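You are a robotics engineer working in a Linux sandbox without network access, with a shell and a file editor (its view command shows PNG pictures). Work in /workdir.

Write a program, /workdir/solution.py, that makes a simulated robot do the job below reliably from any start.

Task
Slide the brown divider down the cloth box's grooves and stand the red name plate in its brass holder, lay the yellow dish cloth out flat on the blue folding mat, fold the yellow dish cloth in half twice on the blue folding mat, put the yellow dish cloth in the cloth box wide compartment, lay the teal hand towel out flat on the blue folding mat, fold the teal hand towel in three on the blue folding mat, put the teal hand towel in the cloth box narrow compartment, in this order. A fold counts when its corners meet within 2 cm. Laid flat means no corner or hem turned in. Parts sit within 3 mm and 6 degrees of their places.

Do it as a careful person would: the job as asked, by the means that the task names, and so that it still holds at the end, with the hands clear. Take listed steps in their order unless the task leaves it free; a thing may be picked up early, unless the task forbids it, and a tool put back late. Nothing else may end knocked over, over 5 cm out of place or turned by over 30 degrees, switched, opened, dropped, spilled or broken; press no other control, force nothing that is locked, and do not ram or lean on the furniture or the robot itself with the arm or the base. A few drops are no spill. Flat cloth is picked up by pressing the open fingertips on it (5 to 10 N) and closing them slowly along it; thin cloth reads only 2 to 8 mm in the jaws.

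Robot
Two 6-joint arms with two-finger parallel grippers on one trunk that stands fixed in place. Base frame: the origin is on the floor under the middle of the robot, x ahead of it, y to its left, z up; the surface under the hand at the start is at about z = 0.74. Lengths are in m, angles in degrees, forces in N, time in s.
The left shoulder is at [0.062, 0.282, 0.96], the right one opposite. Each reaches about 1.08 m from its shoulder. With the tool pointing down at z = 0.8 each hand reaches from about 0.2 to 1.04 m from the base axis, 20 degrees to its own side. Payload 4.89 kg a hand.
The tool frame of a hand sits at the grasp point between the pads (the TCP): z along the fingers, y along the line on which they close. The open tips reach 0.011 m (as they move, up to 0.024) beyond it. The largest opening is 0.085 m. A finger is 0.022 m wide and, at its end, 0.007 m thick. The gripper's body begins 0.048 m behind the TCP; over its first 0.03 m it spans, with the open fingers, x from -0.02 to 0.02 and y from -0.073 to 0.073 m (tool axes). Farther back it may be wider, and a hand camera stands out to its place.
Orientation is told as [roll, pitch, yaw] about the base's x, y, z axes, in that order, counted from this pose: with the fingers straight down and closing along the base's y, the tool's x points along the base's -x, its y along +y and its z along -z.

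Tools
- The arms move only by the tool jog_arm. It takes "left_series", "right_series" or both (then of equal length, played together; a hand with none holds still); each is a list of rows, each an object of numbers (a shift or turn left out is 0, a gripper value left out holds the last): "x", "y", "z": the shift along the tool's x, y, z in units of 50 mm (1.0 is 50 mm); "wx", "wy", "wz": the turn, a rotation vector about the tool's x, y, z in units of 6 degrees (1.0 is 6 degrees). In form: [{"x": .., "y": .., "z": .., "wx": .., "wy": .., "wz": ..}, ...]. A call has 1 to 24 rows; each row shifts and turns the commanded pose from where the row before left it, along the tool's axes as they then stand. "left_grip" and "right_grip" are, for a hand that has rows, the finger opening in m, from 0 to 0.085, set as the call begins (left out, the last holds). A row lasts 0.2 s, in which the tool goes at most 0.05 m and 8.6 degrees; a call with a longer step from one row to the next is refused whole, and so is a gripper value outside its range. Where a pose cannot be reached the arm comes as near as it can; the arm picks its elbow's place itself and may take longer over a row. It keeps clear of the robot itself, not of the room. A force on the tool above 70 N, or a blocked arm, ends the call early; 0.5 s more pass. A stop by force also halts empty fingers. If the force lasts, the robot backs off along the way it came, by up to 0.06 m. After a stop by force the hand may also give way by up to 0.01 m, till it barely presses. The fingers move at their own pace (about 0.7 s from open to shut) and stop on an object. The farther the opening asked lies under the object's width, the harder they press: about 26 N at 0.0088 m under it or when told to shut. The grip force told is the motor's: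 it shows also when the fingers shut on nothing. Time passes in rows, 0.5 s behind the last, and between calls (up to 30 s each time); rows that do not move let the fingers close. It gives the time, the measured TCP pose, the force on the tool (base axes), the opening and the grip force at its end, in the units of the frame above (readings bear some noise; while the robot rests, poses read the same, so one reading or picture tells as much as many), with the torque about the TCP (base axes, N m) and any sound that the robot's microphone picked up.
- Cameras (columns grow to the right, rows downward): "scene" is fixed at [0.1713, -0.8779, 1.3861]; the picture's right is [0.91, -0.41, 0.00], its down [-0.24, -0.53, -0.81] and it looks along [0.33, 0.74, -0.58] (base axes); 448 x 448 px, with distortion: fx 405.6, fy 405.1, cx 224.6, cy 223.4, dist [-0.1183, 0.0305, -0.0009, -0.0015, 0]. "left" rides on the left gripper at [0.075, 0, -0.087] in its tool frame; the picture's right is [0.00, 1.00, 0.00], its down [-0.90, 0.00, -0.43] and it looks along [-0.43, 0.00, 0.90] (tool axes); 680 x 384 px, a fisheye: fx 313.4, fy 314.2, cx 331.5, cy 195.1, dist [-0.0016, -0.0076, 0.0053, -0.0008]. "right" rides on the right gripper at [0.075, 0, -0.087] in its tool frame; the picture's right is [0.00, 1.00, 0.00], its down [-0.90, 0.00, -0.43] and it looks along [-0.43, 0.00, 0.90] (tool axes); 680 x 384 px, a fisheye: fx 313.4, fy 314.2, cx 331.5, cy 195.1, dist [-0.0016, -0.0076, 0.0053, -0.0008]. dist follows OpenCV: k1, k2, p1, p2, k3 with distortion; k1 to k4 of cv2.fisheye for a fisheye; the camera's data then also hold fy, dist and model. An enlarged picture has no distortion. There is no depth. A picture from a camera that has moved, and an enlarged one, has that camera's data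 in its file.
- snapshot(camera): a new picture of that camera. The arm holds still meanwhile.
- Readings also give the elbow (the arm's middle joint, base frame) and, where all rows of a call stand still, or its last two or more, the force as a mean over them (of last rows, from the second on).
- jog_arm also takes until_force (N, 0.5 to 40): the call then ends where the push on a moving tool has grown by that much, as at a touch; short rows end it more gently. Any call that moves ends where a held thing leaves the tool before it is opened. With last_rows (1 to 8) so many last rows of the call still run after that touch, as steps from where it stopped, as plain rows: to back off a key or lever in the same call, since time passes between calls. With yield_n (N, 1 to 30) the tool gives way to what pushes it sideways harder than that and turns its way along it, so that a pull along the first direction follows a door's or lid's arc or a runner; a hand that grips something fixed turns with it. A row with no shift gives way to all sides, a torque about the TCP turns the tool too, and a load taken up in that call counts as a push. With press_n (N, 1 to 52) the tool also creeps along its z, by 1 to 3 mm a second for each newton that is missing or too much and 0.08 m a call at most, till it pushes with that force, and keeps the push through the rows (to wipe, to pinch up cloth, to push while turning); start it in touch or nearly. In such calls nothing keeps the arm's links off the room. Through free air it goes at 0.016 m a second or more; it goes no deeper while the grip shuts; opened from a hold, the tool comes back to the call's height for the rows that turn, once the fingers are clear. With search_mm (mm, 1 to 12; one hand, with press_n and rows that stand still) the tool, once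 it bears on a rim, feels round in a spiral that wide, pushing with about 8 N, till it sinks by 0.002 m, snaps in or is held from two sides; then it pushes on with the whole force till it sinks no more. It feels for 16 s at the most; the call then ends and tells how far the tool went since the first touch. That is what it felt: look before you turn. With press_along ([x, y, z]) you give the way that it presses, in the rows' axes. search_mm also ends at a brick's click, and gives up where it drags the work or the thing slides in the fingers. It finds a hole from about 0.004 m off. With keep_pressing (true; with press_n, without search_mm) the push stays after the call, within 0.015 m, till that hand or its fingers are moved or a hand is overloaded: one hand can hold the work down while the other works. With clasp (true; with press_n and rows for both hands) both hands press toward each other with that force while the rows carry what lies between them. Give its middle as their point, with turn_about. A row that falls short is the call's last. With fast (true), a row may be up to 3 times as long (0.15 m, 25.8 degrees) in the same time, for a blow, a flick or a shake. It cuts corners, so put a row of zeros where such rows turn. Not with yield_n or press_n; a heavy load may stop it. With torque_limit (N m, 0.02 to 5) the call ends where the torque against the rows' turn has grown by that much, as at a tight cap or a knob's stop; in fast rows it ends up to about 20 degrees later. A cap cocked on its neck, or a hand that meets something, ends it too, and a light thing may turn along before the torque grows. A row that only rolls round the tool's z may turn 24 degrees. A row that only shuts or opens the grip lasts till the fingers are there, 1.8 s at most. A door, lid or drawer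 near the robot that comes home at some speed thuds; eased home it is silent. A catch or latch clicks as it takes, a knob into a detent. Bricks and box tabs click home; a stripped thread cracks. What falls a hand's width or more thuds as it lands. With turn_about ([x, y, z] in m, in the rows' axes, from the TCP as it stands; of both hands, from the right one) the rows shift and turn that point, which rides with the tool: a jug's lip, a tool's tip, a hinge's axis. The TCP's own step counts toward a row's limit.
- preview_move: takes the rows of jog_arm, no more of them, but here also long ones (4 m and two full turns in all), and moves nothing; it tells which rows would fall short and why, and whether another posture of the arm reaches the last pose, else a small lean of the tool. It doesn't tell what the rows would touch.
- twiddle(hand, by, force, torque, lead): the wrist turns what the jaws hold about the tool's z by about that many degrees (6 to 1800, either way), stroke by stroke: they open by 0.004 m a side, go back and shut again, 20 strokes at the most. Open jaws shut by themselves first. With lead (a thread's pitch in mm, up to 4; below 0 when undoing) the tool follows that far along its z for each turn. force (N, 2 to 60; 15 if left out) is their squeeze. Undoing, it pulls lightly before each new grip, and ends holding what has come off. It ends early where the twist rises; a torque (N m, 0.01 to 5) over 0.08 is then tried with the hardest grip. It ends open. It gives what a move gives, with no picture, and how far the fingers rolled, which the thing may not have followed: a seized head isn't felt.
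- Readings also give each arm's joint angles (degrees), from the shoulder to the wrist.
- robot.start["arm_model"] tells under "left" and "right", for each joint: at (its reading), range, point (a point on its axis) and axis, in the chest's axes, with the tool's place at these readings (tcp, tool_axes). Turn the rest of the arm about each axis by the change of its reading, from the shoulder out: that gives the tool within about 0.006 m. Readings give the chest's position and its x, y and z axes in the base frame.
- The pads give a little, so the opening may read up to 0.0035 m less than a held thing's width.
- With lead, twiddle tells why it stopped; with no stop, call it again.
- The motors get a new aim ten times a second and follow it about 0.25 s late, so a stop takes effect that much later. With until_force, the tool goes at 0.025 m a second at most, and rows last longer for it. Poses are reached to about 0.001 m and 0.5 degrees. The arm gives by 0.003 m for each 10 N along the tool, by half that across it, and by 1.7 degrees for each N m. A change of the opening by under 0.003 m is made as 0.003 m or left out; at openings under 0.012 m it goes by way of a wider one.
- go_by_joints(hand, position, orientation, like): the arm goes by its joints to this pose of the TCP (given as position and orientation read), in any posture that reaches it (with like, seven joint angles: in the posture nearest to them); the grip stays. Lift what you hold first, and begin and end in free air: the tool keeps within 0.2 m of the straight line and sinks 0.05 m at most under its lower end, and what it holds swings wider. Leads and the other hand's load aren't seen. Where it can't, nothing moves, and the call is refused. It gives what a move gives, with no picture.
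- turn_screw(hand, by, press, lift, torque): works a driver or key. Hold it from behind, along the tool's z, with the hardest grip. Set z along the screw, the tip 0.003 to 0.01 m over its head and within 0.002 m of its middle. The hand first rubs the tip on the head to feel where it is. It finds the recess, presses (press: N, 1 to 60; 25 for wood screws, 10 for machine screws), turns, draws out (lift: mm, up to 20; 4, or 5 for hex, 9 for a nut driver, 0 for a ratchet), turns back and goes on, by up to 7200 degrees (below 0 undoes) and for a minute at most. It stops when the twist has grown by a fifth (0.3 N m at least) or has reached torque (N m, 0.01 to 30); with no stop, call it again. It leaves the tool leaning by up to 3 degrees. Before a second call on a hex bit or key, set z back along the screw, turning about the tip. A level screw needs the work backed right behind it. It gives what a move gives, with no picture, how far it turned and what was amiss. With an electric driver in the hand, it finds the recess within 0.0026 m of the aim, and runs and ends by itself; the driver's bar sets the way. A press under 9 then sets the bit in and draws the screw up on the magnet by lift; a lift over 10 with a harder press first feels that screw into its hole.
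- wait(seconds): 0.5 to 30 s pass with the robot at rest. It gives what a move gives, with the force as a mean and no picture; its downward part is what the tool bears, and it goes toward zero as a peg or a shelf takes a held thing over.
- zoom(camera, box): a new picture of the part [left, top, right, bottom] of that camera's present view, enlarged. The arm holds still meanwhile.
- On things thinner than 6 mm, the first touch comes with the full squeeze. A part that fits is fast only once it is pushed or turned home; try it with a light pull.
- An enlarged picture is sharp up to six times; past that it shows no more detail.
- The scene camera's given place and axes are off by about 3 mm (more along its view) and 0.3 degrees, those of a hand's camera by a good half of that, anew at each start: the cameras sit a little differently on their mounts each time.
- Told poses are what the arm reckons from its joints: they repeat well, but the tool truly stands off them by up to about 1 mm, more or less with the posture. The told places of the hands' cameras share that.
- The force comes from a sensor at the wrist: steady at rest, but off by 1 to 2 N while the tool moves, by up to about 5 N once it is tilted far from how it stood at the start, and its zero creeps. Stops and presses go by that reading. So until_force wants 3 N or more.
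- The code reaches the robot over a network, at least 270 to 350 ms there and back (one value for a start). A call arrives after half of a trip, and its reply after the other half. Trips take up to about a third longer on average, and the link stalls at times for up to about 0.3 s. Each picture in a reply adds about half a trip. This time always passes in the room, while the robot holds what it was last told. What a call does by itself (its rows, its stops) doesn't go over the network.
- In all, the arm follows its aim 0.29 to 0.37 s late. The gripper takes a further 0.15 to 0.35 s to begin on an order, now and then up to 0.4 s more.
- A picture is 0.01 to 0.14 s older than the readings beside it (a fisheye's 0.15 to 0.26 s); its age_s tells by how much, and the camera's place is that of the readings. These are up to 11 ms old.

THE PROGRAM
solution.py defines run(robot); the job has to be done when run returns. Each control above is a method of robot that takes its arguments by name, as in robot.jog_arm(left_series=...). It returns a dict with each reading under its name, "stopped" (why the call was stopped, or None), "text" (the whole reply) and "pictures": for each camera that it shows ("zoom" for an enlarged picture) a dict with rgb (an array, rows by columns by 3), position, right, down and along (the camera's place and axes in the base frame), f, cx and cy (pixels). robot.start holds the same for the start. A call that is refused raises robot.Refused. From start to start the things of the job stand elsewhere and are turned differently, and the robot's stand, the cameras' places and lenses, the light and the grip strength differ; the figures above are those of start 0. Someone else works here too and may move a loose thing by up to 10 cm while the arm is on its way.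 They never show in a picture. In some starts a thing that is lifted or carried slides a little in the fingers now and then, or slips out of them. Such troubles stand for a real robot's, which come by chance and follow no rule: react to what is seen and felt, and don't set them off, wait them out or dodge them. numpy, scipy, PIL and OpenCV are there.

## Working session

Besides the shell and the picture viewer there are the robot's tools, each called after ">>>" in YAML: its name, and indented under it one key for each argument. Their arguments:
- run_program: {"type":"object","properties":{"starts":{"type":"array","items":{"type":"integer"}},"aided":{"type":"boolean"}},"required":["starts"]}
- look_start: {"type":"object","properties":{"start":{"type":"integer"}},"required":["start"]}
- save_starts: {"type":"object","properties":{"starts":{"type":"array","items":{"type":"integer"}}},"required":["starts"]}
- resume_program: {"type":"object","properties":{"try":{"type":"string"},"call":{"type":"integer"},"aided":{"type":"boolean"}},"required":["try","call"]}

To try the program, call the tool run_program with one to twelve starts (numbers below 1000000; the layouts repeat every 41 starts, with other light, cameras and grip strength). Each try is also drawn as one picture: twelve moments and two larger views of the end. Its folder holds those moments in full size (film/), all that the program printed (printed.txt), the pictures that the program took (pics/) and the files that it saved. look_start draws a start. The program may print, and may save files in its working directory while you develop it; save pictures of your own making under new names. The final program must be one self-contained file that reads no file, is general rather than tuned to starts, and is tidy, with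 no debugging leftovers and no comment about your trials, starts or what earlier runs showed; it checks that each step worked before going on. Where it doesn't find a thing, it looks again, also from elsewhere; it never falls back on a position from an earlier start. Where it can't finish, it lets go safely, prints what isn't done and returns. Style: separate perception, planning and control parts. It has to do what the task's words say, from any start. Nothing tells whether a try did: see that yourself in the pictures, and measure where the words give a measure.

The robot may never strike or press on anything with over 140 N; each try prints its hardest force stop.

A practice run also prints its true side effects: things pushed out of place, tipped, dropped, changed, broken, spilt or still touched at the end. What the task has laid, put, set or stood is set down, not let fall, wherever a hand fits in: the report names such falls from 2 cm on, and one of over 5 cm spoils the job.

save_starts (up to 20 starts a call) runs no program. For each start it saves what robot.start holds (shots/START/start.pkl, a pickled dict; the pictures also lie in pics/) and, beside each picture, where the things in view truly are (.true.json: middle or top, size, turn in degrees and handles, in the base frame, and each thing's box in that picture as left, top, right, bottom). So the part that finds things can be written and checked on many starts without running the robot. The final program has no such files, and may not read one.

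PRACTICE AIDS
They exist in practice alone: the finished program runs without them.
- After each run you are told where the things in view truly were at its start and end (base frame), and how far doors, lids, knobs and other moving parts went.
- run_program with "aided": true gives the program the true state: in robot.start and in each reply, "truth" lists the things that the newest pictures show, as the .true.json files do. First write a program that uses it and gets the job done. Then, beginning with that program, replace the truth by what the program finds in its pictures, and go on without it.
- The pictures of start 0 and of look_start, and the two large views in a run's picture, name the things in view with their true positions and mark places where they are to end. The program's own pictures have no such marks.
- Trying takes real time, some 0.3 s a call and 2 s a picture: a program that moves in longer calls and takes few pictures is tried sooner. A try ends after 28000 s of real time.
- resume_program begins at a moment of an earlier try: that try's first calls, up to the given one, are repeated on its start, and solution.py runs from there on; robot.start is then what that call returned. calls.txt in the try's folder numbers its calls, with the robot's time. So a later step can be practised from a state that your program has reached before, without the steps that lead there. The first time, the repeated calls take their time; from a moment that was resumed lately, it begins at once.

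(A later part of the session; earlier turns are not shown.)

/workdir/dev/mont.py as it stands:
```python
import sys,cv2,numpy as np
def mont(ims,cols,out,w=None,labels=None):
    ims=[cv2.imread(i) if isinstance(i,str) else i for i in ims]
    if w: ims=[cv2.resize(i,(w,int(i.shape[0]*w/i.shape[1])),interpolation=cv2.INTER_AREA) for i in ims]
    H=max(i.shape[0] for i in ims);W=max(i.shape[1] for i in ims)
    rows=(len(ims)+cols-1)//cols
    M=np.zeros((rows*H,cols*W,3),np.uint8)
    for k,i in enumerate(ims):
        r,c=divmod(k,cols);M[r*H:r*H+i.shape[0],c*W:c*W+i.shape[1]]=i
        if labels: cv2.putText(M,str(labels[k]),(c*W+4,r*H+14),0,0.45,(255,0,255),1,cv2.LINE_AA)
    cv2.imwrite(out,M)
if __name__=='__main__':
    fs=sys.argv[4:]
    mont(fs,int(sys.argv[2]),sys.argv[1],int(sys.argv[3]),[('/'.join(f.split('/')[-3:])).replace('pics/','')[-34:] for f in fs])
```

>>> run_program:
  starts: [0,1,7,3,2,5,9,8,10,12,15,16]
  aided: true

```text
start 0: the program ran to its end; ended at 427 s after 207 calls; force stops 0; side effects: none; picture: runs/031_start0/film.png
truly, at the start (base frame, m): brown divider middle [0.751, -0.1, 0.768], turned -98.0 degrees; red name plate middle [0.81, -0.108, 0.781], turned -98.0 degrees; yellow dish cloth middle [0.49, 0.266, 0.76], its own corners [[0.451, 0.293, 0.741], [0.48, 0.198, 0.747], [0.558, 0.242, 0.741], [0.505, 0.369, 0.741]], 23% lying open; blue folding mat top [0.52, -0.03, 0.742], turned -90.0 degrees; cloth box wide compartment top [0.587, -0.38, 0.746], turned -90.0 degrees; teal hand towel middle [0.691, 0.291, 0.754], its own corners [[0.685, 0.426, 0.741], [0.767, 0.296, 0.741], [0.752, 0.17, 0.747], [0.609, 0.3, 0.741]], 43% lying open; cloth box narrow compartment top [0.433, -0.38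, 0.746], turned -90.0 degrees; cloth box middle [0.535, -0.38, 0.758], turned -90.0 degrees; slotted rest middle [0.781, -0.104, 0.749], turned -98.0 degrees
truly, at the end (base frame, m): brown divider middle [0.751, -0.1, 0.768], turned -98.0 degrees; red name plate middle [0.81, -0.108, 0.781], turned -98.0 degrees; yellow dish cloth middle [0.591, -0.398, 0.751], its own corners [[0.524, -0.33, 0.758], [0.524, -0.318, 0.747], [0.521, -0.346, 0.749], [0.558, -0.321, 0.762]], 26% lying open; blue folding mat top [0.52, -0.03, 0.742], turned -90.0 degrees; cloth box wide compartment top [0.588, -0.38, 0.746], turned -90.0 degrees; teal hand towel middle [0.691, 0.291, 0.754], its own corners [[0.685, 0.426, 0.741], [0.767, 0.296, 0.741], [0.752, 0.17, 0.747], [0.609, 0.3, 0.741]], 43% lying open; cloth box narrow compartment top [0.434, -0.38, 0.746], turned -90.0 degrees; cloth box middle [0.535, -0.38, 0.758], turned -90.0 degrees; slotted rest middle [0.781, -0.104, 0.749], turned -98.0 degrees

start 1: the program ran to its end; ended at 234 s after 121 calls; force stops 0; side effects: none; picture: runs/031_start1/film.png
truly, at the start (base frame, m): brown divider middle [0.774, -0.19, 0.768], turned -85.0 degrees; red name plate middle [0.833, -0.185, 0.781], turned -85.0 degrees; yellow dish cloth middle [0.484, 0.157, 0.757], its own corners [[0.466, 0.166, 0.741], [0.444, 0.1, 0.743], [0.569, 0.157, 0.741], [0.481, 0.259, 0.741]], 23% lying open; blue folding mat top [0.52, -0.13, 0.742], turned -90.0 degrees; cloth box wide compartment top [0.587, -0.48, 0.746], turned -90.0 degrees; teal hand towel middle [0.7, 0.173, 0.756], its own corners [[0.721, 0.269, 0.759], [0.763, 0.196, 0.741], [0.786, 0.088, 0.741], [0.601, 0.127, 0.742]], 38% lying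 open; cloth box narrow compartment top [0.433, -0.48, 0.746], turned -90.0 degrees; cloth box middle [0.535, -0.48, 0.758], turned -90.0 degrees; slotted rest middle [0.804, -0.187, 0.749], turned -85.0 degrees
truly, at the end (base frame, m): brown divider middle [0.774, -0.19, 0.768], turned -85.0 degrees; red name plate middle [0.833, -0.185, 0.781], turned -85.0 degrees; yellow dish cloth middle [0.484, 0.157, 0.757], its own corners [[0.466, 0.166, 0.741], [0.444, 0.1, 0.743], [0.569, 0.157, 0.741], [0.481, 0.259, 0.741]], 23% lying open; blue folding mat top [0.52, -0.13, 0.742], turned -90.0 degrees; cloth box wide compartment top [0.587, -0.48, 0.746], turned -90.0 degrees; teal hand towel middle [0.436, -0.484, 0.76], its own corners [[0.397, -0.426, 0.747], [0.417, -0.535, 0.747], [0.455, -0.585, 0.747], [0.439, -0.373, 0.754]], 27% lying open; cloth box narrow compartment top [0.433, -0.48, 0.746], turned -90.0 degrees; cloth box middle [0.535, -0.48, 0.758], turned -90.0 degrees

start 7: the program ran to its end; ended at 290 s after 151 calls; force stops 0; side effects: none; picture: runs/031_start7/film.png
truly, at the start (base frame, m): brown divider middle [0.764, -0.137, 0.768], turned -82.0 degrees; red name plate middle [0.823, -0.129, 0.781], turned -82.0 degrees; yellow dish cloth middle [0.465, 0.197, 0.76], its own corners [[0.442, 0.217, 0.741], [0.45, 0.134, 0.741], [0.519, 0.186, 0.741], [0.449, 0.303, 0.741]], 25% lying open; blue folding mat top [0.52, -0.08, 0.742], turned -90.0 degrees; cloth box wide compartment top [0.587, -0.43, 0.746], turned -90.0 degrees; teal hand towel middle [0.685, 0.207, 0.754], its own corners [[0.764, 0.254, 0.779], [0.758, 0.172, 0.741], [0.714, 0.081, 0.743], [0.553, 0.208, 0.741]], 45% lying open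; cloth box narrow compartment top [0.433, -0.43, 0.746], turned -90.0 degrees; cloth box middle [0.535, -0.43, 0.758], turned -90.0 degrees; slotted rest middle [0.794, -0.133, 0.749], turned -82.0 degrees
truly, at the end (base frame, m): brown divider middle [0.764, -0.137, 0.768], turned -82.0 degrees; red name plate middle [0.823, -0.129, 0.781], turned -82.0 degrees; yellow dish cloth middle [0.582, -0.458, 0.751], its own corners [[0.513, -0.401, 0.767], [0.521, -0.389, 0.747], [0.519, -0.394, 0.748], [0.519, -0.379, 0.747]], 26% lying open; blue folding mat top [0.52, -0.08, 0.742], turned -90.0 degrees; cloth box wide compartment top [0.587, -0.43, 0.746], turned -90.0 degrees; teal hand towel middle [0.685, 0.207, 0.754], its own corners [[0.764, 0.254, 0.779], [0.758, 0.172, 0.741], [0.714, 0.081, 0.743], [0.553, 0.209, 0.743]], 45% lying open; cloth box narrow compartment top [0.433, -0.43, 0.746], turned -90.0 degrees; cloth box middle [0.535, -0.43, 0.758], turned -90.0 degrees; slotted rest middle [0.794, -0.133, 0.749], turned -82.0 degrees

start 3: the program ran to its end; ended at 340 s after 163 calls; force stops 0; side effects: none; picture: runs/031_start3/film.png
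truly, at the start (base frame, m): brown divider middle [0.828, -0.113, 0.768], turned -93.0 degrees; red name plate middle [0.888, -0.116, 0.781], turned -93.0 degrees; yellow dish cloth middle [0.572, 0.214, 0.756], its own corners [[0.544, 0.204, 0.741], [0.568, 0.14, 0.741], [0.624, 0.221, 0.741], [0.513, 0.308, 0.741]], 29% lying open; blue folding mat top [0.62, -0.13, 0.742], turned -90.0 degrees; cloth box wide compartment top [0.687, -0.48, 0.746], turned -90.0 degrees; teal hand towel middle [0.795, 0.177, 0.755], its own corners [[0.855, 0.257, 0.754], [0.864, 0.179, 0.741], [0.845, 0.062, 0.747], [0.692, 0.166, 0.741]], 36% lying open; cloth box narrow compartment top [0.533, -0.48, 0.746], turned -90.0 degrees; cloth box middle [0.635, -0.48, 0.758], turned -90.0 degrees; slotted rest middle [0.858, -0.114, 0.749], turned -93.0 degrees
truly, at the end (base frame, m): brown divider middle [0.828, -0.113, 0.768], turned -93.0 degrees; red name plate middle [0.888, -0.116, 0.781], turned -93.0 degrees; yellow dish cloth middle [0.572, 0.214, 0.756], its own corners [[0.544, 0.204, 0.741], [0.568, 0.14, 0.741], [0.624, 0.221, 0.741], [0.513, 0.308, 0.741]], 29% lying open; blue folding mat top [0.62, -0.13, 0.742], turned -90.0 degrees; cloth box wide compartment top [0.688, -0.48, 0.746], turned -90.0 degrees; teal hand towel middle [0.54, -0.482, 0.752], its own corners [[0.521, -0.361, 0.747], [0.567, -0.371, 0.769], [0.566, -0.604, 0.769], [0.514, -0.595, 0.747]], 34% lying open; cloth box narrow compartment top [0.534, -0.48, 0.746], turned -90.0 degrees; cloth box middle [0.635, -0.48, 0.758], turned -90.0 degrees

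start 2: the program ran to its end; ended at 309 s after 152 calls; force stops 0; side effects: none; picture: runs/031_start2/film.png
truly, at the start (base frame, m): brown divider middle [0.935, -0.202, 0.768], turned -84.0 degrees; red name plate middle [0.994, -0.196, 0.781], turned -84.0 degrees; yellow dish cloth middle [0.603, 0.25, 0.759], its own corners [[0.589, 0.253, 0.741], [0.593, 0.186, 0.741], [0.683, 0.245, 0.741], [0.572, 0.336, 0.741]], 21% lying open; blue folding mat top [0.67, -0.08, 0.742], turned -90.0 degrees; cloth box wide compartment top [0.738, -0.43, 0.746], turned -90.0 degrees; teal hand towel middle [0.812, 0.205, 0.752], its own corners [[0.891, 0.285, 0.773], [0.884, 0.178, 0.741], [0.848, 0.086, 0.743], [0.694, 0.232, 0.742]], 44% lying open; cloth box narrow compartment top [0.584, -0.43, 0.746], turned -90.0 degrees; cloth box middle [0.685, -0.43, 0.758], turned -90.0 degrees
truly, at the end (base frame, m): brown divider middle [0.935, -0.202, 0.768], turned -84.0 degrees; red name plate middle [0.994, -0.196, 0.781], turned -84.0 degrees; yellow dish cloth middle [0.739, -0.439, 0.752], its own corners [[0.667, -0.391, 0.747], [0.709, -0.482, 0.759], [0.683, -0.329, 0.747], [0.673, -0.395, 0.762]], 29% lying open; blue folding mat top [0.67, -0.08, 0.742], turned -90.0 degrees; cloth box wide compartment top [0.738, -0.43, 0.746], turned -90.0 degrees; teal hand towel middle [0.812, 0.205, 0.752], its own corners [[0.891, 0.285, 0.773], [0.884, 0.178, 0.741], [0.848, 0.086, 0.743], [0.694, 0.232, 0.742]], 44% lying open; cloth box narrow compartment top [0.584, -0.43, 0.746], turned -90.0 degrees; cloth box middle [0.685, -0.43, 0.758], turned -90.0 degrees; slotted rest middle [0.964, -0.199, 0.749], turned -84.0 degrees

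start 5: the program ran to its end; ended at 224 s after 117 calls; force stops 0; side effects: none; picture: runs/031_start5/film.png
truly, at the start (base frame, m): brown divider middle [0.912, -0.01, 0.768], turned -105.0 degrees; red name plate middle [0.97, -0.026, 0.781], turned -105.0 degrees; yellow dish cloth middle [0.588, 0.305, 0.759], its own corners [[0.575, 0.319, 0.741], [0.546, 0.243, 0.743], [0.653, 0.286, 0.741], [0.567, 0.398, 0.741]], 23% lying open; blue folding mat top [0.67, 0.02, 0.742], turned -90.0 degrees; cloth box wide compartment top [0.738, -0.33, 0.746], turned -90.0 degrees; teal hand towel middle [0.805, 0.332, 0.752], its own corners [[0.843, 0.42, 0.762], [0.876, 0.336, 0.741], [0.869, 0.218, 0.743], [0.71, 0.331, 0.742]], 40% lying open; cloth box narrow compartment top [0.584, -0.33, 0.746], turned -90.0 degrees; cloth box middle [0.685, -0.33, 0.758], turned -90.0 degrees; slotted rest middle [0.941, -0.018, 0.749], turned -105.0 degrees
truly, at the end (base frame, m): brown divider middle [0.912, -0.01, 0.768], turned -105.0 degrees; red name plate middle [0.97, -0.026, 0.781], turned -105.0 degrees; yellow dish cloth middle [0.588, 0.305, 0.759], its own corners [[0.575, 0.319, 0.741], [0.546, 0.243, 0.743], [0.653, 0.286, 0.741], [0.567, 0.398, 0.741]], 23% lying open; blue folding mat top [0.67, 0.02, 0.742], turned -90.0 degrees; cloth box wide compartment top [0.738, -0.33, 0.746], turned -90.0 degrees; teal hand towel middle [0.586, -0.329, 0.763], its own corners [[0.564, -0.362, 0.747], [0.565, -0.301, 0.747], [0.603, -0.231, 0.751], [0.59, -0.347, 0.75]], 20% lying open; cloth box narrow compartment top [0.584, -0.33, 0.746], turned -90.0 degrees; cloth box middle [0.685, -0.33, 0.758], turned -90.0 degrees

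start 9: the program ran to its end; ended at 525 s after 264 calls; force stops 0; side effects: none; picture: runs/031_start9/film.png
truly, at the start (base frame, m): brown divider middle [0.821, 0.02, 0.768], turned -111.0 degrees; red name plate middle [0.877, -0.001, 0.781], turned -111.0 degrees; yellow dish cloth middle [0.506, 0.377, 0.757], its own corners [[0.476, 0.396, 0.741], [0.47, 0.305, 0.742], [0.559, 0.352, 0.741], [0.497, 0.486, 0.741]], 25% lying open; blue folding mat top [0.57, 0.07, 0.742], turned -90.0 degrees; cloth box wide compartment top [0.637, -0.28, 0.746], turned -90.0 degrees; teal hand towel middle [0.691, 0.378, 0.751], its own corners [[0.706, 0.512, 0.741], [0.777, 0.406, 0.741], [0.765, 0.269, 0.747], [0.593, 0.314, 0.743]], 46% lying open; cloth box narrow compartment top [0.483, -0.28, 0.746], turned -90.0 degrees; cloth box middle [0.585, -0.28, 0.758], turned -90.0 degrees; slotted rest middle [0.849, 0.009, 0.749], turned -111.0 degrees
truly, at the end (base frame, m): brown divider middle [0.821, 0.02, 0.768], turned -111.0 degrees; red name plate middle [0.877, -0.001, 0.781], turned -111.0 degrees; yellow dish cloth middle [0.646, -0.297, 0.751], its own corners [[0.567, -0.231, 0.747], [0.597, -0.224, 0.751], [0.586, -0.223, 0.751], [0.6, -0.231, 0.754]], 26% lying open; blue folding mat top [0.57, 0.07, 0.742], turned -90.0 degrees; cloth box wide compartment top [0.638, -0.28, 0.746], turned -90.0 degrees; teal hand towel middle [0.691, 0.378, 0.751], its own corners [[0.706, 0.512, 0.741], [0.777, 0.406, 0.741], [0.765, 0.269, 0.747], [0.593, 0.314, 0.743]], 46% lying open; cloth box narrow compartment top [0.484, -0.28, 0.746], turned -90.0 degrees; cloth box middle [0.585, -0.28, 0.758], turned -90.0 degrees; slotted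 rest middle [0.849, 0.009, 0.749], turned -111.0 degrees

start 8: the program ran to its end; ended at 249 s after 127 calls; force stops 0; side effects: none; picture: runs/031_start8/film.png
truly, at the start (base frame, m): brown divider middle [0.778, -0.01, 0.768], turned -101.0 degrees; red name plate middle [0.836, -0.022, 0.781], turned -101.0 degrees; yellow dish cloth middle [0.464, 0.339, 0.758], its own corners [[0.44, 0.352, 0.742], [0.445, 0.272, 0.742], [0.525, 0.312, 0.741], [0.449, 0.438, 0.743]], 26% lying open; blue folding mat top [0.52, 0.02, 0.742], turned -90.0 degrees; cloth box wide compartment top [0.587, -0.33, 0.746], turned -90.0 degrees; teal hand towel middle [0.724, 0.315, 0.751], its own corners [[0.783, 0.433, 0.741], [0.807, 0.295, 0.741], [0.774, 0.198, 0.741], [0.61, 0.273, 0.741]], 48% lying open; cloth box narrow compartment top [0.433, -0.33, 0.746], turned -90.0 degrees; cloth box middle [0.535, -0.33, 0.758], turned -90.0 degrees; slotted rest middle [0.807, -0.016, 0.749], turned -101.0 degrees
truly, at the end (base frame, m): brown divider middle [0.778, -0.01, 0.768], turned -101.0 degrees; red name plate middle [0.836, -0.022, 0.781], turned -101.0 degrees; yellow dish cloth middle [0.464, 0.339, 0.758], its own corners [[0.44, 0.352, 0.742], [0.445, 0.272, 0.742], [0.525, 0.312, 0.741], [0.449, 0.438, 0.743]], 26% lying open; blue folding mat top [0.52, 0.02, 0.742], turned -90.0 degrees; cloth box wide compartment top [0.587, -0.33, 0.746], turned -90.0 degrees; teal hand towel middle [0.438, 0.031, 0.756], its own corners [[0.435, -0.021, 0.743], [0.445, 0.141, 0.782], [0.534, -0.029, 0.748], [0.432, -0.058, 0.752]], 36% lying open; cloth box narrow compartment top [0.433, -0.33, 0.746], turned -90.0 degrees; cloth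 box middle [0.535, -0.33, 0.758], turned -90.0 degrees

start 10: the program ran to its end; ended at 485 s after 233 calls; force stops 0; side effects: none; picture: runs/031_start10/film.png
truly, at the start (base frame, m): brown divider middle [0.89, -0.24, 0.768], turned -78.0 degrees; red name plate middle [0.948, -0.227, 0.781], turned -78.0 degrees; yellow dish cloth middle [0.542, 0.169, 0.758], its own corners [[0.509, 0.177, 0.741], [0.522, 0.103, 0.741], [0.607, 0.163, 0.741], [0.497, 0.255, 0.741]], 27% lying open; blue folding mat top [0.62, -0.13, 0.742], turned -90.0 degrees; cloth box wide compartment top [0.688, -0.48, 0.746], turned -90.0 degrees; teal hand towel middle [0.755, 0.181, 0.753], its own corners [[0.821, 0.256, 0.769], [0.831, 0.164, 0.741], [0.796, 0.063, 0.745], [0.633, 0.168, 0.744]], 43% lying open; cloth box narrow compartment top [0.534, -0.48, 0.746], turned -90.0 degrees; cloth box middle [0.635, -0.48, 0.758], turned -90.0 degrees
truly, at the end (base frame, m): brown divider middle [0.89, -0.24, 0.768], turned -78.0 degrees; red name plate middle [0.948, -0.227, 0.781], turned -78.0 degrees; yellow dish cloth middle [0.697, -0.506, 0.762], its own corners [[0.692, -0.462, 0.793], [0.655, -0.418, 0.777], [0.637, -0.456, 0.768], [0.7, -0.455, 0.755]], 22% lying open; blue folding mat top [0.62, -0.13, 0.742], turned -90.0 degrees; cloth box wide compartment top [0.688, -0.48, 0.746], turned -90.0 degrees; teal hand towel middle [0.667, -0.446, 0.756], its own corners [[0.69, -0.45, 0.75], [0.609, -0.339, 0.76], [0.665, -0.416, 0.758], [0.71, -0.471, 0.756]], 35% lying open; cloth box narrow compartment top [0.534, -0.48, 0.746], turned -90.0 degrees; cloth box middle [0.635, -0.48, 0.758], turned -90.0 degrees; slotted rest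 middle [0.919, -0.234, 0.749], turned -78.0 degrees

start 12: the program ran to its end; ended at 530 s after 246 calls; force stops 0; side effects: none; picture: runs/031_start12/film.png
truly, at the start (base frame, m): brown divider middle [0.808, -0.116, 0.768], turned -100.0 degrees; red name plate middle [0.867, -0.126, 0.781], turned -100.0 degrees; yellow dish cloth middle [0.509, 0.216, 0.758], its own corners [[0.483, 0.225, 0.741], [0.497, 0.145, 0.743], [0.55, 0.218, 0.741], [0.48, 0.315, 0.741]], 27% lying open; blue folding mat top [0.57, -0.13, 0.742], turned -90.0 degrees; cloth box wide compartment top [0.638, -0.48, 0.746], turned -90.0 degrees; teal hand towel middle [0.75, 0.147, 0.752], its own corners [[0.802, 0.275, 0.741], [0.84, 0.135, 0.741], [0.791, 0.028, 0.742], [0.613, 0.142, 0.743]], 51% lying open; cloth box narrow compartment top [0.484, -0.48, 0.746], turned -90.0 degrees; cloth box middle [0.585, -0.48, 0.758], turned -90.0 degrees
truly, at the end (base frame, m): brown divider middle [0.808, -0.116, 0.768], turned -100.0 degrees; red name plate middle [0.867, -0.126, 0.781], turned -100.0 degrees; yellow dish cloth middle [0.509, 0.216, 0.758], its own corners [[0.483, 0.225, 0.741], [0.497, 0.145, 0.743], [0.55, 0.218, 0.741], [0.48, 0.315, 0.741]], 27% lying open; blue folding mat top [0.57, -0.13, 0.742], turned -90.0 degrees; cloth box wide compartment top [0.638, -0.48, 0.746], turned -90.0 degrees; teal hand towel middle [0.472, -0.476, 0.764], its own corners [[0.485, -0.433, 0.747], [0.503, -0.453, 0.748], [0.513, -0.409, 0.75], [0.43, -0.555, 0.772]], 21% lying open; cloth box narrow compartment top [0.484, -0.48, 0.746], turned -90.0 degrees; cloth box middle [0.585, -0.48, 0.758], turned -90.0 degrees

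start 15: the program ran to its end; ended at 346 s after 173 calls; force stops 0; side effects: none; picture: runs/031_start15/film.png
truly, at the start (base frame, m): brown divider middle [0.897, -0.043, 0.768], turned -99.0 degrees; red name plate middle [0.956, -0.053, 0.781], turned -99.0 degrees; yellow dish cloth middle [0.604, 0.373, 0.759], its own corners [[0.575, 0.387, 0.741], [0.58, 0.303, 0.747], [0.661, 0.351, 0.741], [0.6, 0.488, 0.744]], 27% lying open; blue folding mat top [0.67, 0.02, 0.742], turned -90.0 degrees; cloth box wide compartment top [0.737, -0.33, 0.746], turned -90.0 degrees; teal hand towel middle [0.825, 0.358, 0.754], its own corners [[0.909, 0.399, 0.766], [0.888, 0.319, 0.741], [0.845, 0.237, 0.759], [0.698, 0.373, 0.744]], 42% lying open; cloth box narrow compartment top [0.583, -0.33, 0.746], turned -90.0 degrees; cloth box middle [0.685, -0.33, 0.758], turned -90.0 degrees
truly, at the end (base frame, m): brown divider middle [0.897, -0.043, 0.768], turned -99.0 degrees; red name plate middle [0.956, -0.053, 0.781], turned -99.0 degrees; yellow dish cloth middle [0.701, 0.031, 0.746], its own corners [[0.602, 0.124, 0.743], [0.868, 0.117, 0.758], [0.797, -0.133, 0.755], [0.536, -0.055, 0.753]], 83% lying open; blue folding mat top [0.67, 0.02, 0.742], turned -90.0 degrees; cloth box wide compartment top [0.737, -0.33, 0.746], turned -90.0 degrees; teal hand towel middle [0.825, 0.358, 0.754], its own corners [[0.909, 0.399, 0.766], [0.888, 0.319, 0.741], [0.845, 0.237, 0.759], [0.698, 0.373, 0.744]], 42% lying open; cloth box narrow compartment top [0.583, -0.33, 0.746], turned -90.0 degrees; cloth box middle [0.685, -0.33, 0.758], turned -90.0 degrees
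truly, parts that move: broom cupboard door turns from 0 (shut) to 108 (open) degrees: 0 at the start, 0 to 0 on the way, 0 at the end

start 16: the program ran to its end; ended at 276 s after 136 calls; force stops 0; side effects: none; picture: runs/031_start16/film.png
truly, at the start (base frame, m): brown divider middle [0.796, -0.121, 0.768], turned -85.0 degrees; red name plate middle [0.856, -0.115, 0.781], turned -85.0 degrees; yellow dish cloth middle [0.479, 0.261, 0.76], its own corners [[0.456, 0.268, 0.741], [0.475, 0.191, 0.744], [0.548, 0.264, 0.741], [0.439, 0.358, 0.741]], 25% lying open; blue folding mat top [0.57, -0.03, 0.742], turned -90.0 degrees; cloth box wide compartment top [0.637, -0.38, 0.746], turned -90.0 degrees; teal hand towel middle [0.75, 0.245, 0.751], its own corners [[0.802, 0.373, 0.741], [0.844, 0.238, 0.741], [0.794, 0.113, 0.741], [0.612, 0.24, 0.741]], 54% lying open; cloth box narrow compartment top [0.483, -0.38, 0.746], turned -90.0 degrees; cloth box middle [0.585, -0.38, 0.758], turned -90.0 degrees; slotted rest middle [0.826, -0.118, 0.749], turned -85.0 degrees
truly, at the end (base frame, m): brown divider middle [0.796, -0.121, 0.768], turned -85.0 degrees; red name plate middle [0.856, -0.115, 0.781], turned -85.0 degrees; yellow dish cloth middle [0.479, 0.261, 0.76], its own corners [[0.456, 0.268, 0.741], [0.475, 0.191, 0.744], [0.548, 0.264, 0.741], [0.439, 0.358, 0.741]], 25% lying open; blue folding mat top [0.57, -0.03, 0.742], turned -90.0 degrees; cloth box wide compartment top [0.638, -0.38, 0.746], turned -90.0 degrees; teal hand towel middle [0.498, -0.38, 0.753], its own corners [[0.48, -0.257, 0.748], [0.483, -0.488, 0.747], [0.523, -0.502, 0.765], [0.514, -0.269, 0.776]], 34% lying open; cloth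 box narrow compartment top [0.484, -0.38, 0.746], turned -90.0 degrees; cloth box middle [0.585, -0.38, 0.758], turned -90.0 degrees
```

```bash
cd /workdir; cat dev/looks.py dev/looks2.py dev/big.py; for s in 0 7 2 9 10 15; do echo == $s; grep -E "LOOK|NOTE|Error|FAILED|ACT" runs/031_start$s/log.txt | cut -c1-130; done
```

```text
import sys,glob,pickle;sys.path.insert(0,'/workdir/dev')
from lib import *
from mont import mont
def load_look(f):
    r=pickle.load(open(f,'rb'))
    for d in r['pics']:
        if isinstance(d['rgb'],bytes): d['rgb']=cv2.imdecode(np.frombuffer(d['rgb'],np.uint8),1)
    r['P']=[Picture(d,r['cast']) for d in r['pics']]
    r['cl']=DISH_CLOTH if r['cloth'][0]=='y' else HAND_TOWEL
    return r
def draw(f,px=300,half=0.22,height=False,centre=None):
    r=load_look(f);z=r.get('z',MAT_Z)
    sh=measure_cloth(r['cl'],r['P'],r['frame'],z)
    c=(r['frame'].min(0)+r['frame'].max(0))/2 if centre is None else centre
    if half is None: half=np.ptp(r['frame'],axis=0).max()/2
    ra=Raster([c-half,c+half-1e-6],2*half/px/2)
    im=ra.view(r['P'][0],z)
    im=np.clip(im*(200/np.percentile(im,99)),0,255).astype(np.uint8)[:,:,::-1]
    if height and sh is not None:
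        H=sh.raster.read(sh.heights,ra.xy);M=sh.raster.read(sh.mask,ra.xy)>.5
        im=np.where(M[...,None],cv2.applyColorMap(np.clip((H+0.004)/height*255,0,255).astype(np.uint8),cv2.COLORMAP_TURBO),im)
    im=cv2.resize(im,(px,px),interpolation=cv2.INTER_AREA)
    q=lambda p:tuple(int(v) for v in ((np.array(p[:2])-ra.origin)/ra.step/2)[::-1])
    if r['truth']:
        for p in r['truth']['own_corners']: cv2.circle(im,q(p),2,(0,0,255),-1)
    if sh is not None:
      for v in sh.vertices:
        cv2.circle(im,q(v.point),5,(255,255,255),1)
        if v.cornerness>0.05: cv2.putText(im,'%d'%min(9,v.cornerness*10),q(v.point-0.02*v.inward),0,0.4,(255,255,255),1)
    for p,d in r['pinches']: cv2.line(im,q(p-0.011*d),q(p+0.011*d),(255,0,255),2)
    lab=f.split('start')[1].replace('/look','').replace('.pkl','')+(' %.2f'%r['truth']['lies_open'] if r['truth'] else '')+' c%d'%r['call']+' '+r.get('note','')
    cv2.putText(im,lab,(3,12),0,0.42,(0,255,0),1,cv2.LINE_AA)
    return im
if __name__=='__main__':
    cols=int(sys.argv[1]);px=int(sys.argv[2]);ims=[]
    for g in sys.argv[3:]:
        ims+= [draw(f,px) for f in sorted(glob.glob(g if g.endswith('pkl') else g+'/look*.pkl'))]
        if not g.endswith('pkl'):
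            while len(ims)%cols: ims.append(np.zeros((px,px,3),np.uint8))
    mont(ims,cols,'/tmp/m.png')
# python3 dev/looks2.py COLS PX filter run_dirs...   filter: python expr over r (note, cloth, n, k=index within cloth)
import sys;sys.path.insert(0,'/workdir/dev')
from looks import *
from multiprocessing import Pool
def job(a): return draw(a[0],a[1],half=a[2]) if a[0] else np.zeros((a[1],a[1],3),np.uint8)
if __name__=='__main__':
    import os
    cols=int(sys.argv[1]);px=int(sys.argv[2]);fs=[];half=float(os.environ.get('HALF',0.2))
    for d in sys.argv[4:]:
        prev=''
        for f in sorted(glob.glob(d+'/look*.pkl')):
            r=pickle.load(open(f,'rb'))
            if eval(sys.argv[3],dict(note=r['note'],c=r['cloth'][0],n=r['n'],prev=prev,op=r['truth']['lies_open'] if r['truth'] else 0)): fs.append(f)
            prev=r['note']
        while len(fs)%cols and not os.environ.get('FLOW'): fs.append(None)
    with Pool(2) as p: ims=p.map(job,[(f,px,half) for f in fs])
    mont(ims,cols,'/tmp/m.png')
import sys;sys.path.insert(0,'/workdir/dev')
from looks import *
import pickle
def big(f,px=420):
    r=pickle.load(open(f,'rb'))
    pics=[Picture({**p,'rgb':cv2.imdecode(np.frombuffer(p['rgb'],np.uint8),1)},r['cast']) for p in r['pics']]
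    cloth=DISH_CLOTH if r['cloth'][0]=='y' else HAND_TOWEL
    sh=measure_cloth(cloth,pics,r['frame'],r['z'])
    out=[]
    for p in pics[:2]:
        im=sh.raster.view(p,r['z']);out.append(np.clip(im*(235/np.percentile(im,99.5)),0,255).astype(np.uint8)[:,:,::-1])
    out.append(cv2.applyColorMap(np.uint8(np.clip(sh.heights/0.03,0,1)*255),cv2.COLORMAP_JET))
    s=px/max(out[0].shape)
    return [cv2.resize(np.ascontiguousarray(i),None,fx=s,fy=s) for i in out]
if __name__=='__main__':
    mont(sum([big(f,int(sys.argv[2])) for f in sys.argv[3:]],[]),int(sys.argv[1]),'/tmp/m.png')
== 0
LOOK 0 y call 36 area 0.202 len [134. 139. 100. 158.] cd [21.  4. 27.  2.] sd [18. 19. 19.  8.] ([[0.451, 0.293, 0.741], [0.48, 0.
ACT handle 0 ['right', 'left']
ACT spread 2 True
LOOK 1 y call 58 area 0.724 len [181. 268. 277. 260.] cd [ 5. 14. 19. 10.] sd [ 2.  6. 15. 11.] ([[0.397, -0.008, 0.743], [0.485, 
ACT handle 0 ['left', 'right']
ACT spread 2 True
LOOK 2 y call 80 area 0.961 len [285. 287. 261. 284.] cd [ 5. -0.  4.  4.] sd [1. 3. 3. 3.] ([[0.646, -0.195, 0.752], [0.367, -0.1
NOTE smooth4
LOOK 3 y call 102 area 0.974 len [280. 287. 271. 284.] cd [3. 0. 5. 4.] sd [1. 2. 3. 3.] ([[0.646, -0.195, 0.752], [0.367, -0.151,
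ACT handle 0 ['right', 'left']
ACT spread 2 True
LOOK 4 y call 124 area 0.970 len [284. 284. 273. 279.] cd [-1.  4.  4.  4.] sd [2. 3. 1. 4.] ([[0.398, -0.195, 0.743], [0.684, -0.
NOTE smooth3
LOOK 5 y call 142 area 0.998 len [282. 286. 283. 282.] cd [-0.  3.  2.  3.] sd [1. 2. 1. 2.] ([[0.398, -0.195, 0.743], [0.684, -0.
NOTE fold1
ACT handle 2 ['left', 'right']
LOOK 6 y call 156 area 0.510 len [285. 141. 284. 149.] cd [ 3. -1.  5. 18.] sd [3. 2. 8. 6.] ([[0.383, 0.031, 0.743], [0.665, 0.03
NOTE fold2
ACT handle 2 ['left', 'right']
LOOK 7 y call 176 area 0.270 len [148. 153. 157. 142.] cd [ 2. 10. 18.  3.] sd [ 2. 17.  2.  1.] ([[0.671, 0.042, 0.751], [0.665, 
NOTE stow
ACT handle 1 ['right']
LOOK 8 y call 195 area 0.294 len [151. 145. 177. 146.] cd [ 1.  5. 13.  8.] sd [4. 6. 3. 1.] ([[0.524, -0.33, 0.759], [0.524, -0.3
NOTE dab
LOOK 9 y call 207 area 0.306 len [146. 152. 180. 155.] cd [ 2.  2. 15.  9.] sd [2. 9. 3. 1.] ([[0.524, -0.33, 0.758], [0.524, -0.3
== 7
LOOK 0 y call 36 area 0.232 len [121. 162. 128. 149.] cd [24.  1. 16. 29.] sd [14.  4. 28. 18.] ([[0.442, 0.217, 0.741], [0.45, 0.
ACT handle 0 ['right', 'left']
ACT spread 2 True
LOOK 1 y call 60 area 0.743 len [265. 212. 282. 233.] cd [12. 27.  1.  5.] sd [18.  8.  2.  3.] ([[0.668, -0.026, 0.747], [0.651, 
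ACT handle 0 ['right', 'left']
ACT spread 2 True
LOOK 2 y call 83 area 0.997 len [282. 284. 280. 287.] cd [0. 1. 2. 3.] sd [1. 1. 1. 1.] ([[0.386, -0.241, 0.753], [0.669, -0.238, 
NOTE fold1
ACT handle 2 ['left', 'right']
LOOK 3 y call 97 area 0.494 len [279. 142. 283. 140.] cd [-1.  1.  2.  5.] sd [1. 1. 1. 1.] ([[0.37, -0.018, 0.743], [0.657, -0.01
NOTE fold2
ACT handle 2 ['left', 'right']
LOOK 4 y call 119 area 0.262 len [142. 147. 152. 144.] cd [2. 7. 4. 3.] sd [1. 6. 1. 0.] ([[0.661, -0.013, 0.763], [0.657, -0.017,
NOTE stow
ACT handle 1 ['right']
LOOK 5 y call 139 area 0.296 len [152. 156. 162. 153.] cd [ 8.  4. 12.  9.] sd [2. 3. 4. 4.] ([[0.513, -0.401, 0.767], [0.521, -0.
NOTE dab
LOOK 6 y call 151 area 0.299 len [151. 159. 163. 154.] cd [ 4.  5. 12.  9.] sd [1. 3. 5. 5.] ([[0.513, -0.401, 0.767], [0.521, -0.
== 2
LOOK 0 y call 36 area 0.185 len [122. 120. 129. 127.] cd [36. -3. 18.  4.] sd [26.  8. 11. 26.] ([[0.589, 0.253, 0.741], [0.593, 0
ACT handle 0 ['right', 'left']
ACT spread 2 True
LOOK 1 y call 58 area 0.695 len [202. 262. 261. 244.] cd [-0. 42. 10.  9.] sd [26. 30.  8.  5.] ([[0.556, -0.072, 0.743], [0.647, 
ACT handle 0 ['left', 'right']
ACT spread 2 True
LOOK 2 y call 79 area 0.984 len [283. 284. 276. 284.] cd [ 4. -1.  6.  3.] sd [1. 3. 2. 3.] ([[0.797, -0.237, 0.753], [0.515, -0.2
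NOTE smooth1
LOOK 3 y call 89 area 0.985 len [281. 284. 280. 283.] cd [ 4. -0.  4.  3.] sd [1. 4. 2. 2.] ([[0.797, -0.237, 0.753], [0.515, -0.2
NOTE fold1
ACT handle 2 ['right', 'left']
LOOK 4 y call 102 area 0.490 len [280. 143. 279. 140.] cd [2. 0. 8. 2.] sd [2. 2. 3. 0.] ([[0.811, -0.016, 0.743], [0.527, -0.016,
NOTE fold2
ACT handle 2 ['left', 'right']
LOOK 5 y call 124 area 0.218 len [130. 140. 126. 143.] cd [ 3. 10. 10.  1.] sd [9. 8. 5. 1.] ([[0.812, -0.017, 0.743], [0.733, -0.
NOTE stow
ACT handle 1 ['right']
LOOK 6 y call 142 area 0.323 len [158. 173. 147. 182.] cd [ 8.  8. 26.  9.] sd [ 2. 16. 17.  3.] ([[0.667, -0.391, 0.747], [0.71, 
NOTE dab
LOOK 7 y call 152 area 0.333 len [158. 179. 150. 184.] cd [ 9.  8. 26. 10.] sd [ 3. 16. 16.  3.] ([[0.667, -0.391, 0.747], [0.709,
== 9
LOOK 0 y call 36 area 0.223 len [131. 154. 116. 161.] cd [23. 18. 42. -3.] sd [10. 32. 33. 14.] ([[0.476, 0.396, 0.741], [0.47, 0.
ACT handle 0 ['right', 'left']
ACT spread 2 True
LOOK 1 y call 58 area 0.370 len [178. 293.  67. 184.] cd [3. 5. 1. 1.] sd [ 3.  1. -3.  0.] ([[0.549, -0.004, 0.743], [0.656, -0.1
ACT handle 0 ['right', 'left']
ACT spread 2 True
LOOK 2 y call 80 area 0.723 len [290. 251. 240. 192.] cd [ 5. 10.  4. 10.] sd [4. 5. 8. 2.] ([[0.699, -0.074, 0.75], [0.414, -0.06
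ACT handle 0 ['left', 'right']
ACT spread 2 True
LOOK 3 y call 101 area 0.989 len [283. 288. 283. 276.] cd [ 7.  2. -0.  1.] sd [2. 2. 1. 1.] ([[0.699, -0.095, 0.752], [0.698, 0.1
NOTE smooth1
LOOK 4 y call 111 area 0.980 len [282. 288. 281. 274.] cd [ 6.  3. -0.  1.] sd [2. 1. 1. 2.] ([[0.699, -0.095, 0.752], [0.698, 0.1
ACT handle 0 ['right', 'left']
ACT spread 2 True
LOOK 5 y call 134 area 0.969 len [267. 282. 285. 285.] cd [-1.  8.  3.  4.] sd [2. 3. 2. 2.] ([[0.423, -0.09, 0.746], [0.444, 0.19
NOTE smooth5
LOOK 6 y call 156 area 0.959 len [274. 279. 274. 284.] cd [-0.  9.  2.  4.] sd [1. 2. 3. 3.] ([[0.413, -0.092, 0.743], [0.425, 0.1
ACT handle 0 ['left', 'right']
ACT spread 2 True
LOOK 7 y call 179 area 0.972 len [279. 280. 279. 282.] cd [9. 3. 4. 3.] sd [1. 5. 1. 3.] ([[0.708, -0.081, 0.758], [0.698, 0.19, 0
NOTE smooth4
LOOK 8 y call 201 area 0.986 len [281. 281. 281. 284.] cd [9. 1. 2. 2.] sd [3. 3. 1. 1.] ([[0.717, -0.084, 0.756], [0.698, 0.19, 0
FAILED the yellow dish cloth does not lie flat
NOTE fold1
ACT handle 2 ['right', 'left']
LOOK 9 y call 215 area 0.499 len [287. 145. 287. 137.] cd [-1.  4. 12. 13.] sd [ 3.  6. 11.  1.] ([[0.703, 0.124, 0.743], [0.716, 
NOTE fold2
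ACT handle 2 ['left', 'right']
LOOK 10 y call 236 area 0.248 len [134. 143. 152. 145.] cd [8. 6. 8. 3.] sd [7. 3. 3. 3.] ([[0.693, 0.132, 0.743], [0.72, 0.109, 0
NOTE stow
ACT handle 1 ['right']
LOOK 11 y call 254 area 0.303 len [144. 156. 188. 146.] cd [-1.  4. 16. 11.] sd [2. 7. 4. 3.] ([[0.567, -0.231, 0.747], [0.596, -0
NOTE dab
LOOK 12 y call 264 area 0.307 len [143. 157. 186. 150.] cd [ 1.  4. 13. 11.] sd [2. 5. 4. 3.] ([[0.567, -0.231, 0.747], [0.597, -0
== 10
LOOK 0 y call 36 area 0.247 len [148. 152. 152. 140.] cd [25. 11. 50.  2.] sd [12. 38. 38. 16.] ([[0.509, 0.177, 0.741], [0.522, 0
ACT handle 0 ['left', 'right']
ACT spread 2 True
LOOK 1 y call 57 area 0.393 len [252. 453. 207. 173.] cd [ -5. 180. -18.  11.] sd [155. 135.   7.   0.] ([[0.75, -0.092, 0.743], [
ACT handle 0 ['right', 'left']
ACT spread 2 True
LOOK 2 y call 79 area 0.806 len [272. 245. 258. 247.] cd [-2.  2. 25.  0.] sd [ 1.  4. 12.  1.] ([[0.487, -0.274, 0.744], [0.767, 
ACT handle 0 ['left', 'right']
ACT spread 2 True
LOOK 3 y call 100 area 0.835 len [212. 270. 289. 274.] cd [13.  2. -2. 13.] sd [ 6. 10.  1. 18.] ([[0.752, -0.017, 0.746], [0.75, 
ACT handle 0 ['left', 'right']
ACT spread 2 True
LOOK 4 y call 121 area 0.938 len [272. 292. 286. 259.] cd [30.  9. -1.  5.] sd [16.  3.  1.  7.] ([[0.758, -0.009, 0.748], [0.473,
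NOTE smooth6
LOOK 5 y call 151 area 0.932 len [273. 302. 277. 262.] cd [34. 17.  0.  5.] sd [22.  3.  1. 11.] ([[0.743, -0.037, 0.748], [0.466,
ACT handle 0 ['right', 'left']
ACT spread 2 True
LOOK 6 y call 172 area 0.910 len [262. 280. 274. 269.] cd [-1.  6.  9.  8.] sd [3. 6. 5. 3.] ([[0.498, -0.29, 0.755], [0.483, -0.0
FAILED the yellow dish cloth does not lie flat
NOTE fold1
ACT handle 2 ['right', 'left']
LOOK 7 y call 186 area 0.396 len [280. 125. 239. 127.] cd [ 7.  9.  5. 10.] sd [ 3.  6. 12.  6.] ([[0.488, -0.101, 0.743], [0.502,
NOTE fold2
ACT handle 2 ['left', 'right']
LOOK 8 y call 205 area 0.196 len [115. 143. 127. 119.] cd [11.  8. 11. -1.] sd [ 2. 11.  8.  8.] ([[0.734, -0.154, 0.787], [0.793,
NOTE stow
ACT handle 1 ['right']
LOOK 9 y call 223 area 0.230 len [130. 140. 138. 134.] cd [3. 3. 3. 4.] sd [6. 8. 2. 4.] ([[0.692, -0.457, 0.794], [0.654, -0.414,
NOTE dab
LOOK 10 y call 233 area 0.233 len [125. 152. 139. 133.] cd [ 7.  9.  2. -0.] sd [4. 8. 3. 2.] ([[0.692, -0.462, 0.793], [0.655, -0
== 15
LOOK 0 y call 36 area 0.253 len [129. 171. 159. 153.] cd [28.  6. 62. -1.] sd [15. 46. 51. 15.] ([[0.575, 0.387, 0.741], [0.58, 0.
ACT handle 1 ['left']
LOOK 1 y call 56 area 0.389 len [152. 241. 189. 282.] cd [21. 19.  2. 40.] sd [16.  5. 21. 19.] ([[0.6, 0.1, 0.743], [0.622, 0.238
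ACT handle 0 ['left', 'right']
ACT spread 2 True
LOOK 2 y call 79 area 0.484 len [247. 167. 275. 126.] cd [-4.  6.  6. 10.] sd [4. 6. 6. 6.] ([[0.757, -0.003, 0.781], [0.799, 0.07
ACT handle 0 ['right', 'left']
ACT spread 2 True
LOOK 3 y call 102 area 0.693 len [128. 305. 263. 268.] cd [-6.  8.  2.  7.] sd [2. 2. 5. 4.] ([[0.57, 0.106, 0.753], [0.824, 0.198
ACT handle 0 ['left', 'right']
ACT spread 2 True
LOOK 4 y call 124 area 0.959 len [286. 271. 274. 285.] cd [ 3.  9.  1. 12.] sd [ 2.  2. 11.  4.] ([[0.807, 0.141, 0.743], [0.547, 
NOTE smooth5
LOOK 5 y call 151 area 0.982 len [282. 285. 279. 286.] cd [ 2. 11.  2. 19.] sd [ 1.  1. 10.  7.] ([[0.793, 0.163, 0.743], [0.522, 
ACT handle 0 ['left', 'right']
ACT spread 2 True
LOOK 6 y call 173 area 0.826 len [281. 277. 271. 212.] cd [12.  2.  6.  3.] sd [2. 2. 1. 2.] ([[0.602, 0.124, 0.743], [0.868, 0.11
FAILED the yellow dish cloth does not lie flat
```

```bash
cd /workdir && HALF=0.2 python3 dev/looks2.py 8 240 "True" runs/031_start{0,7,2}
```

```text
(no output)
```

View /tmp/m.png

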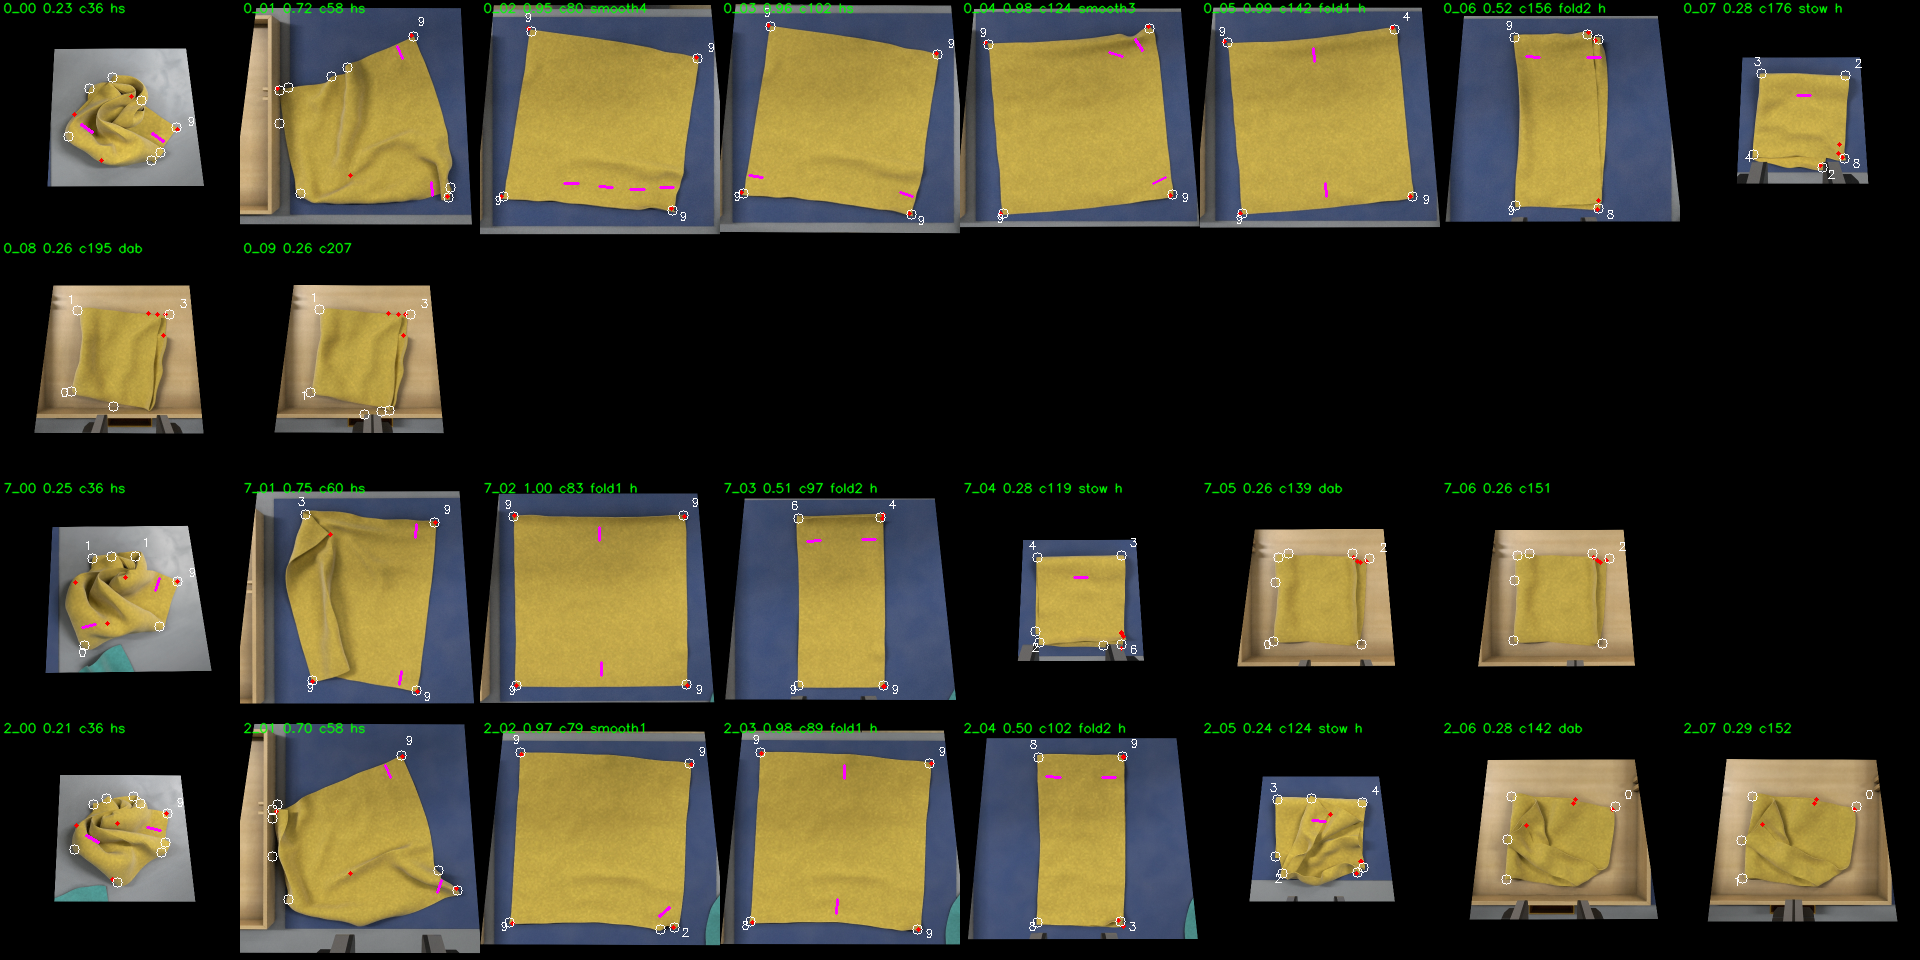

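```bash
cd /workdir && FLOW=1 HALF=0.2 python3 dev/looks2.py 8 240 "True" runs/031_start{9,10,15}
```

```text
(no output)
```

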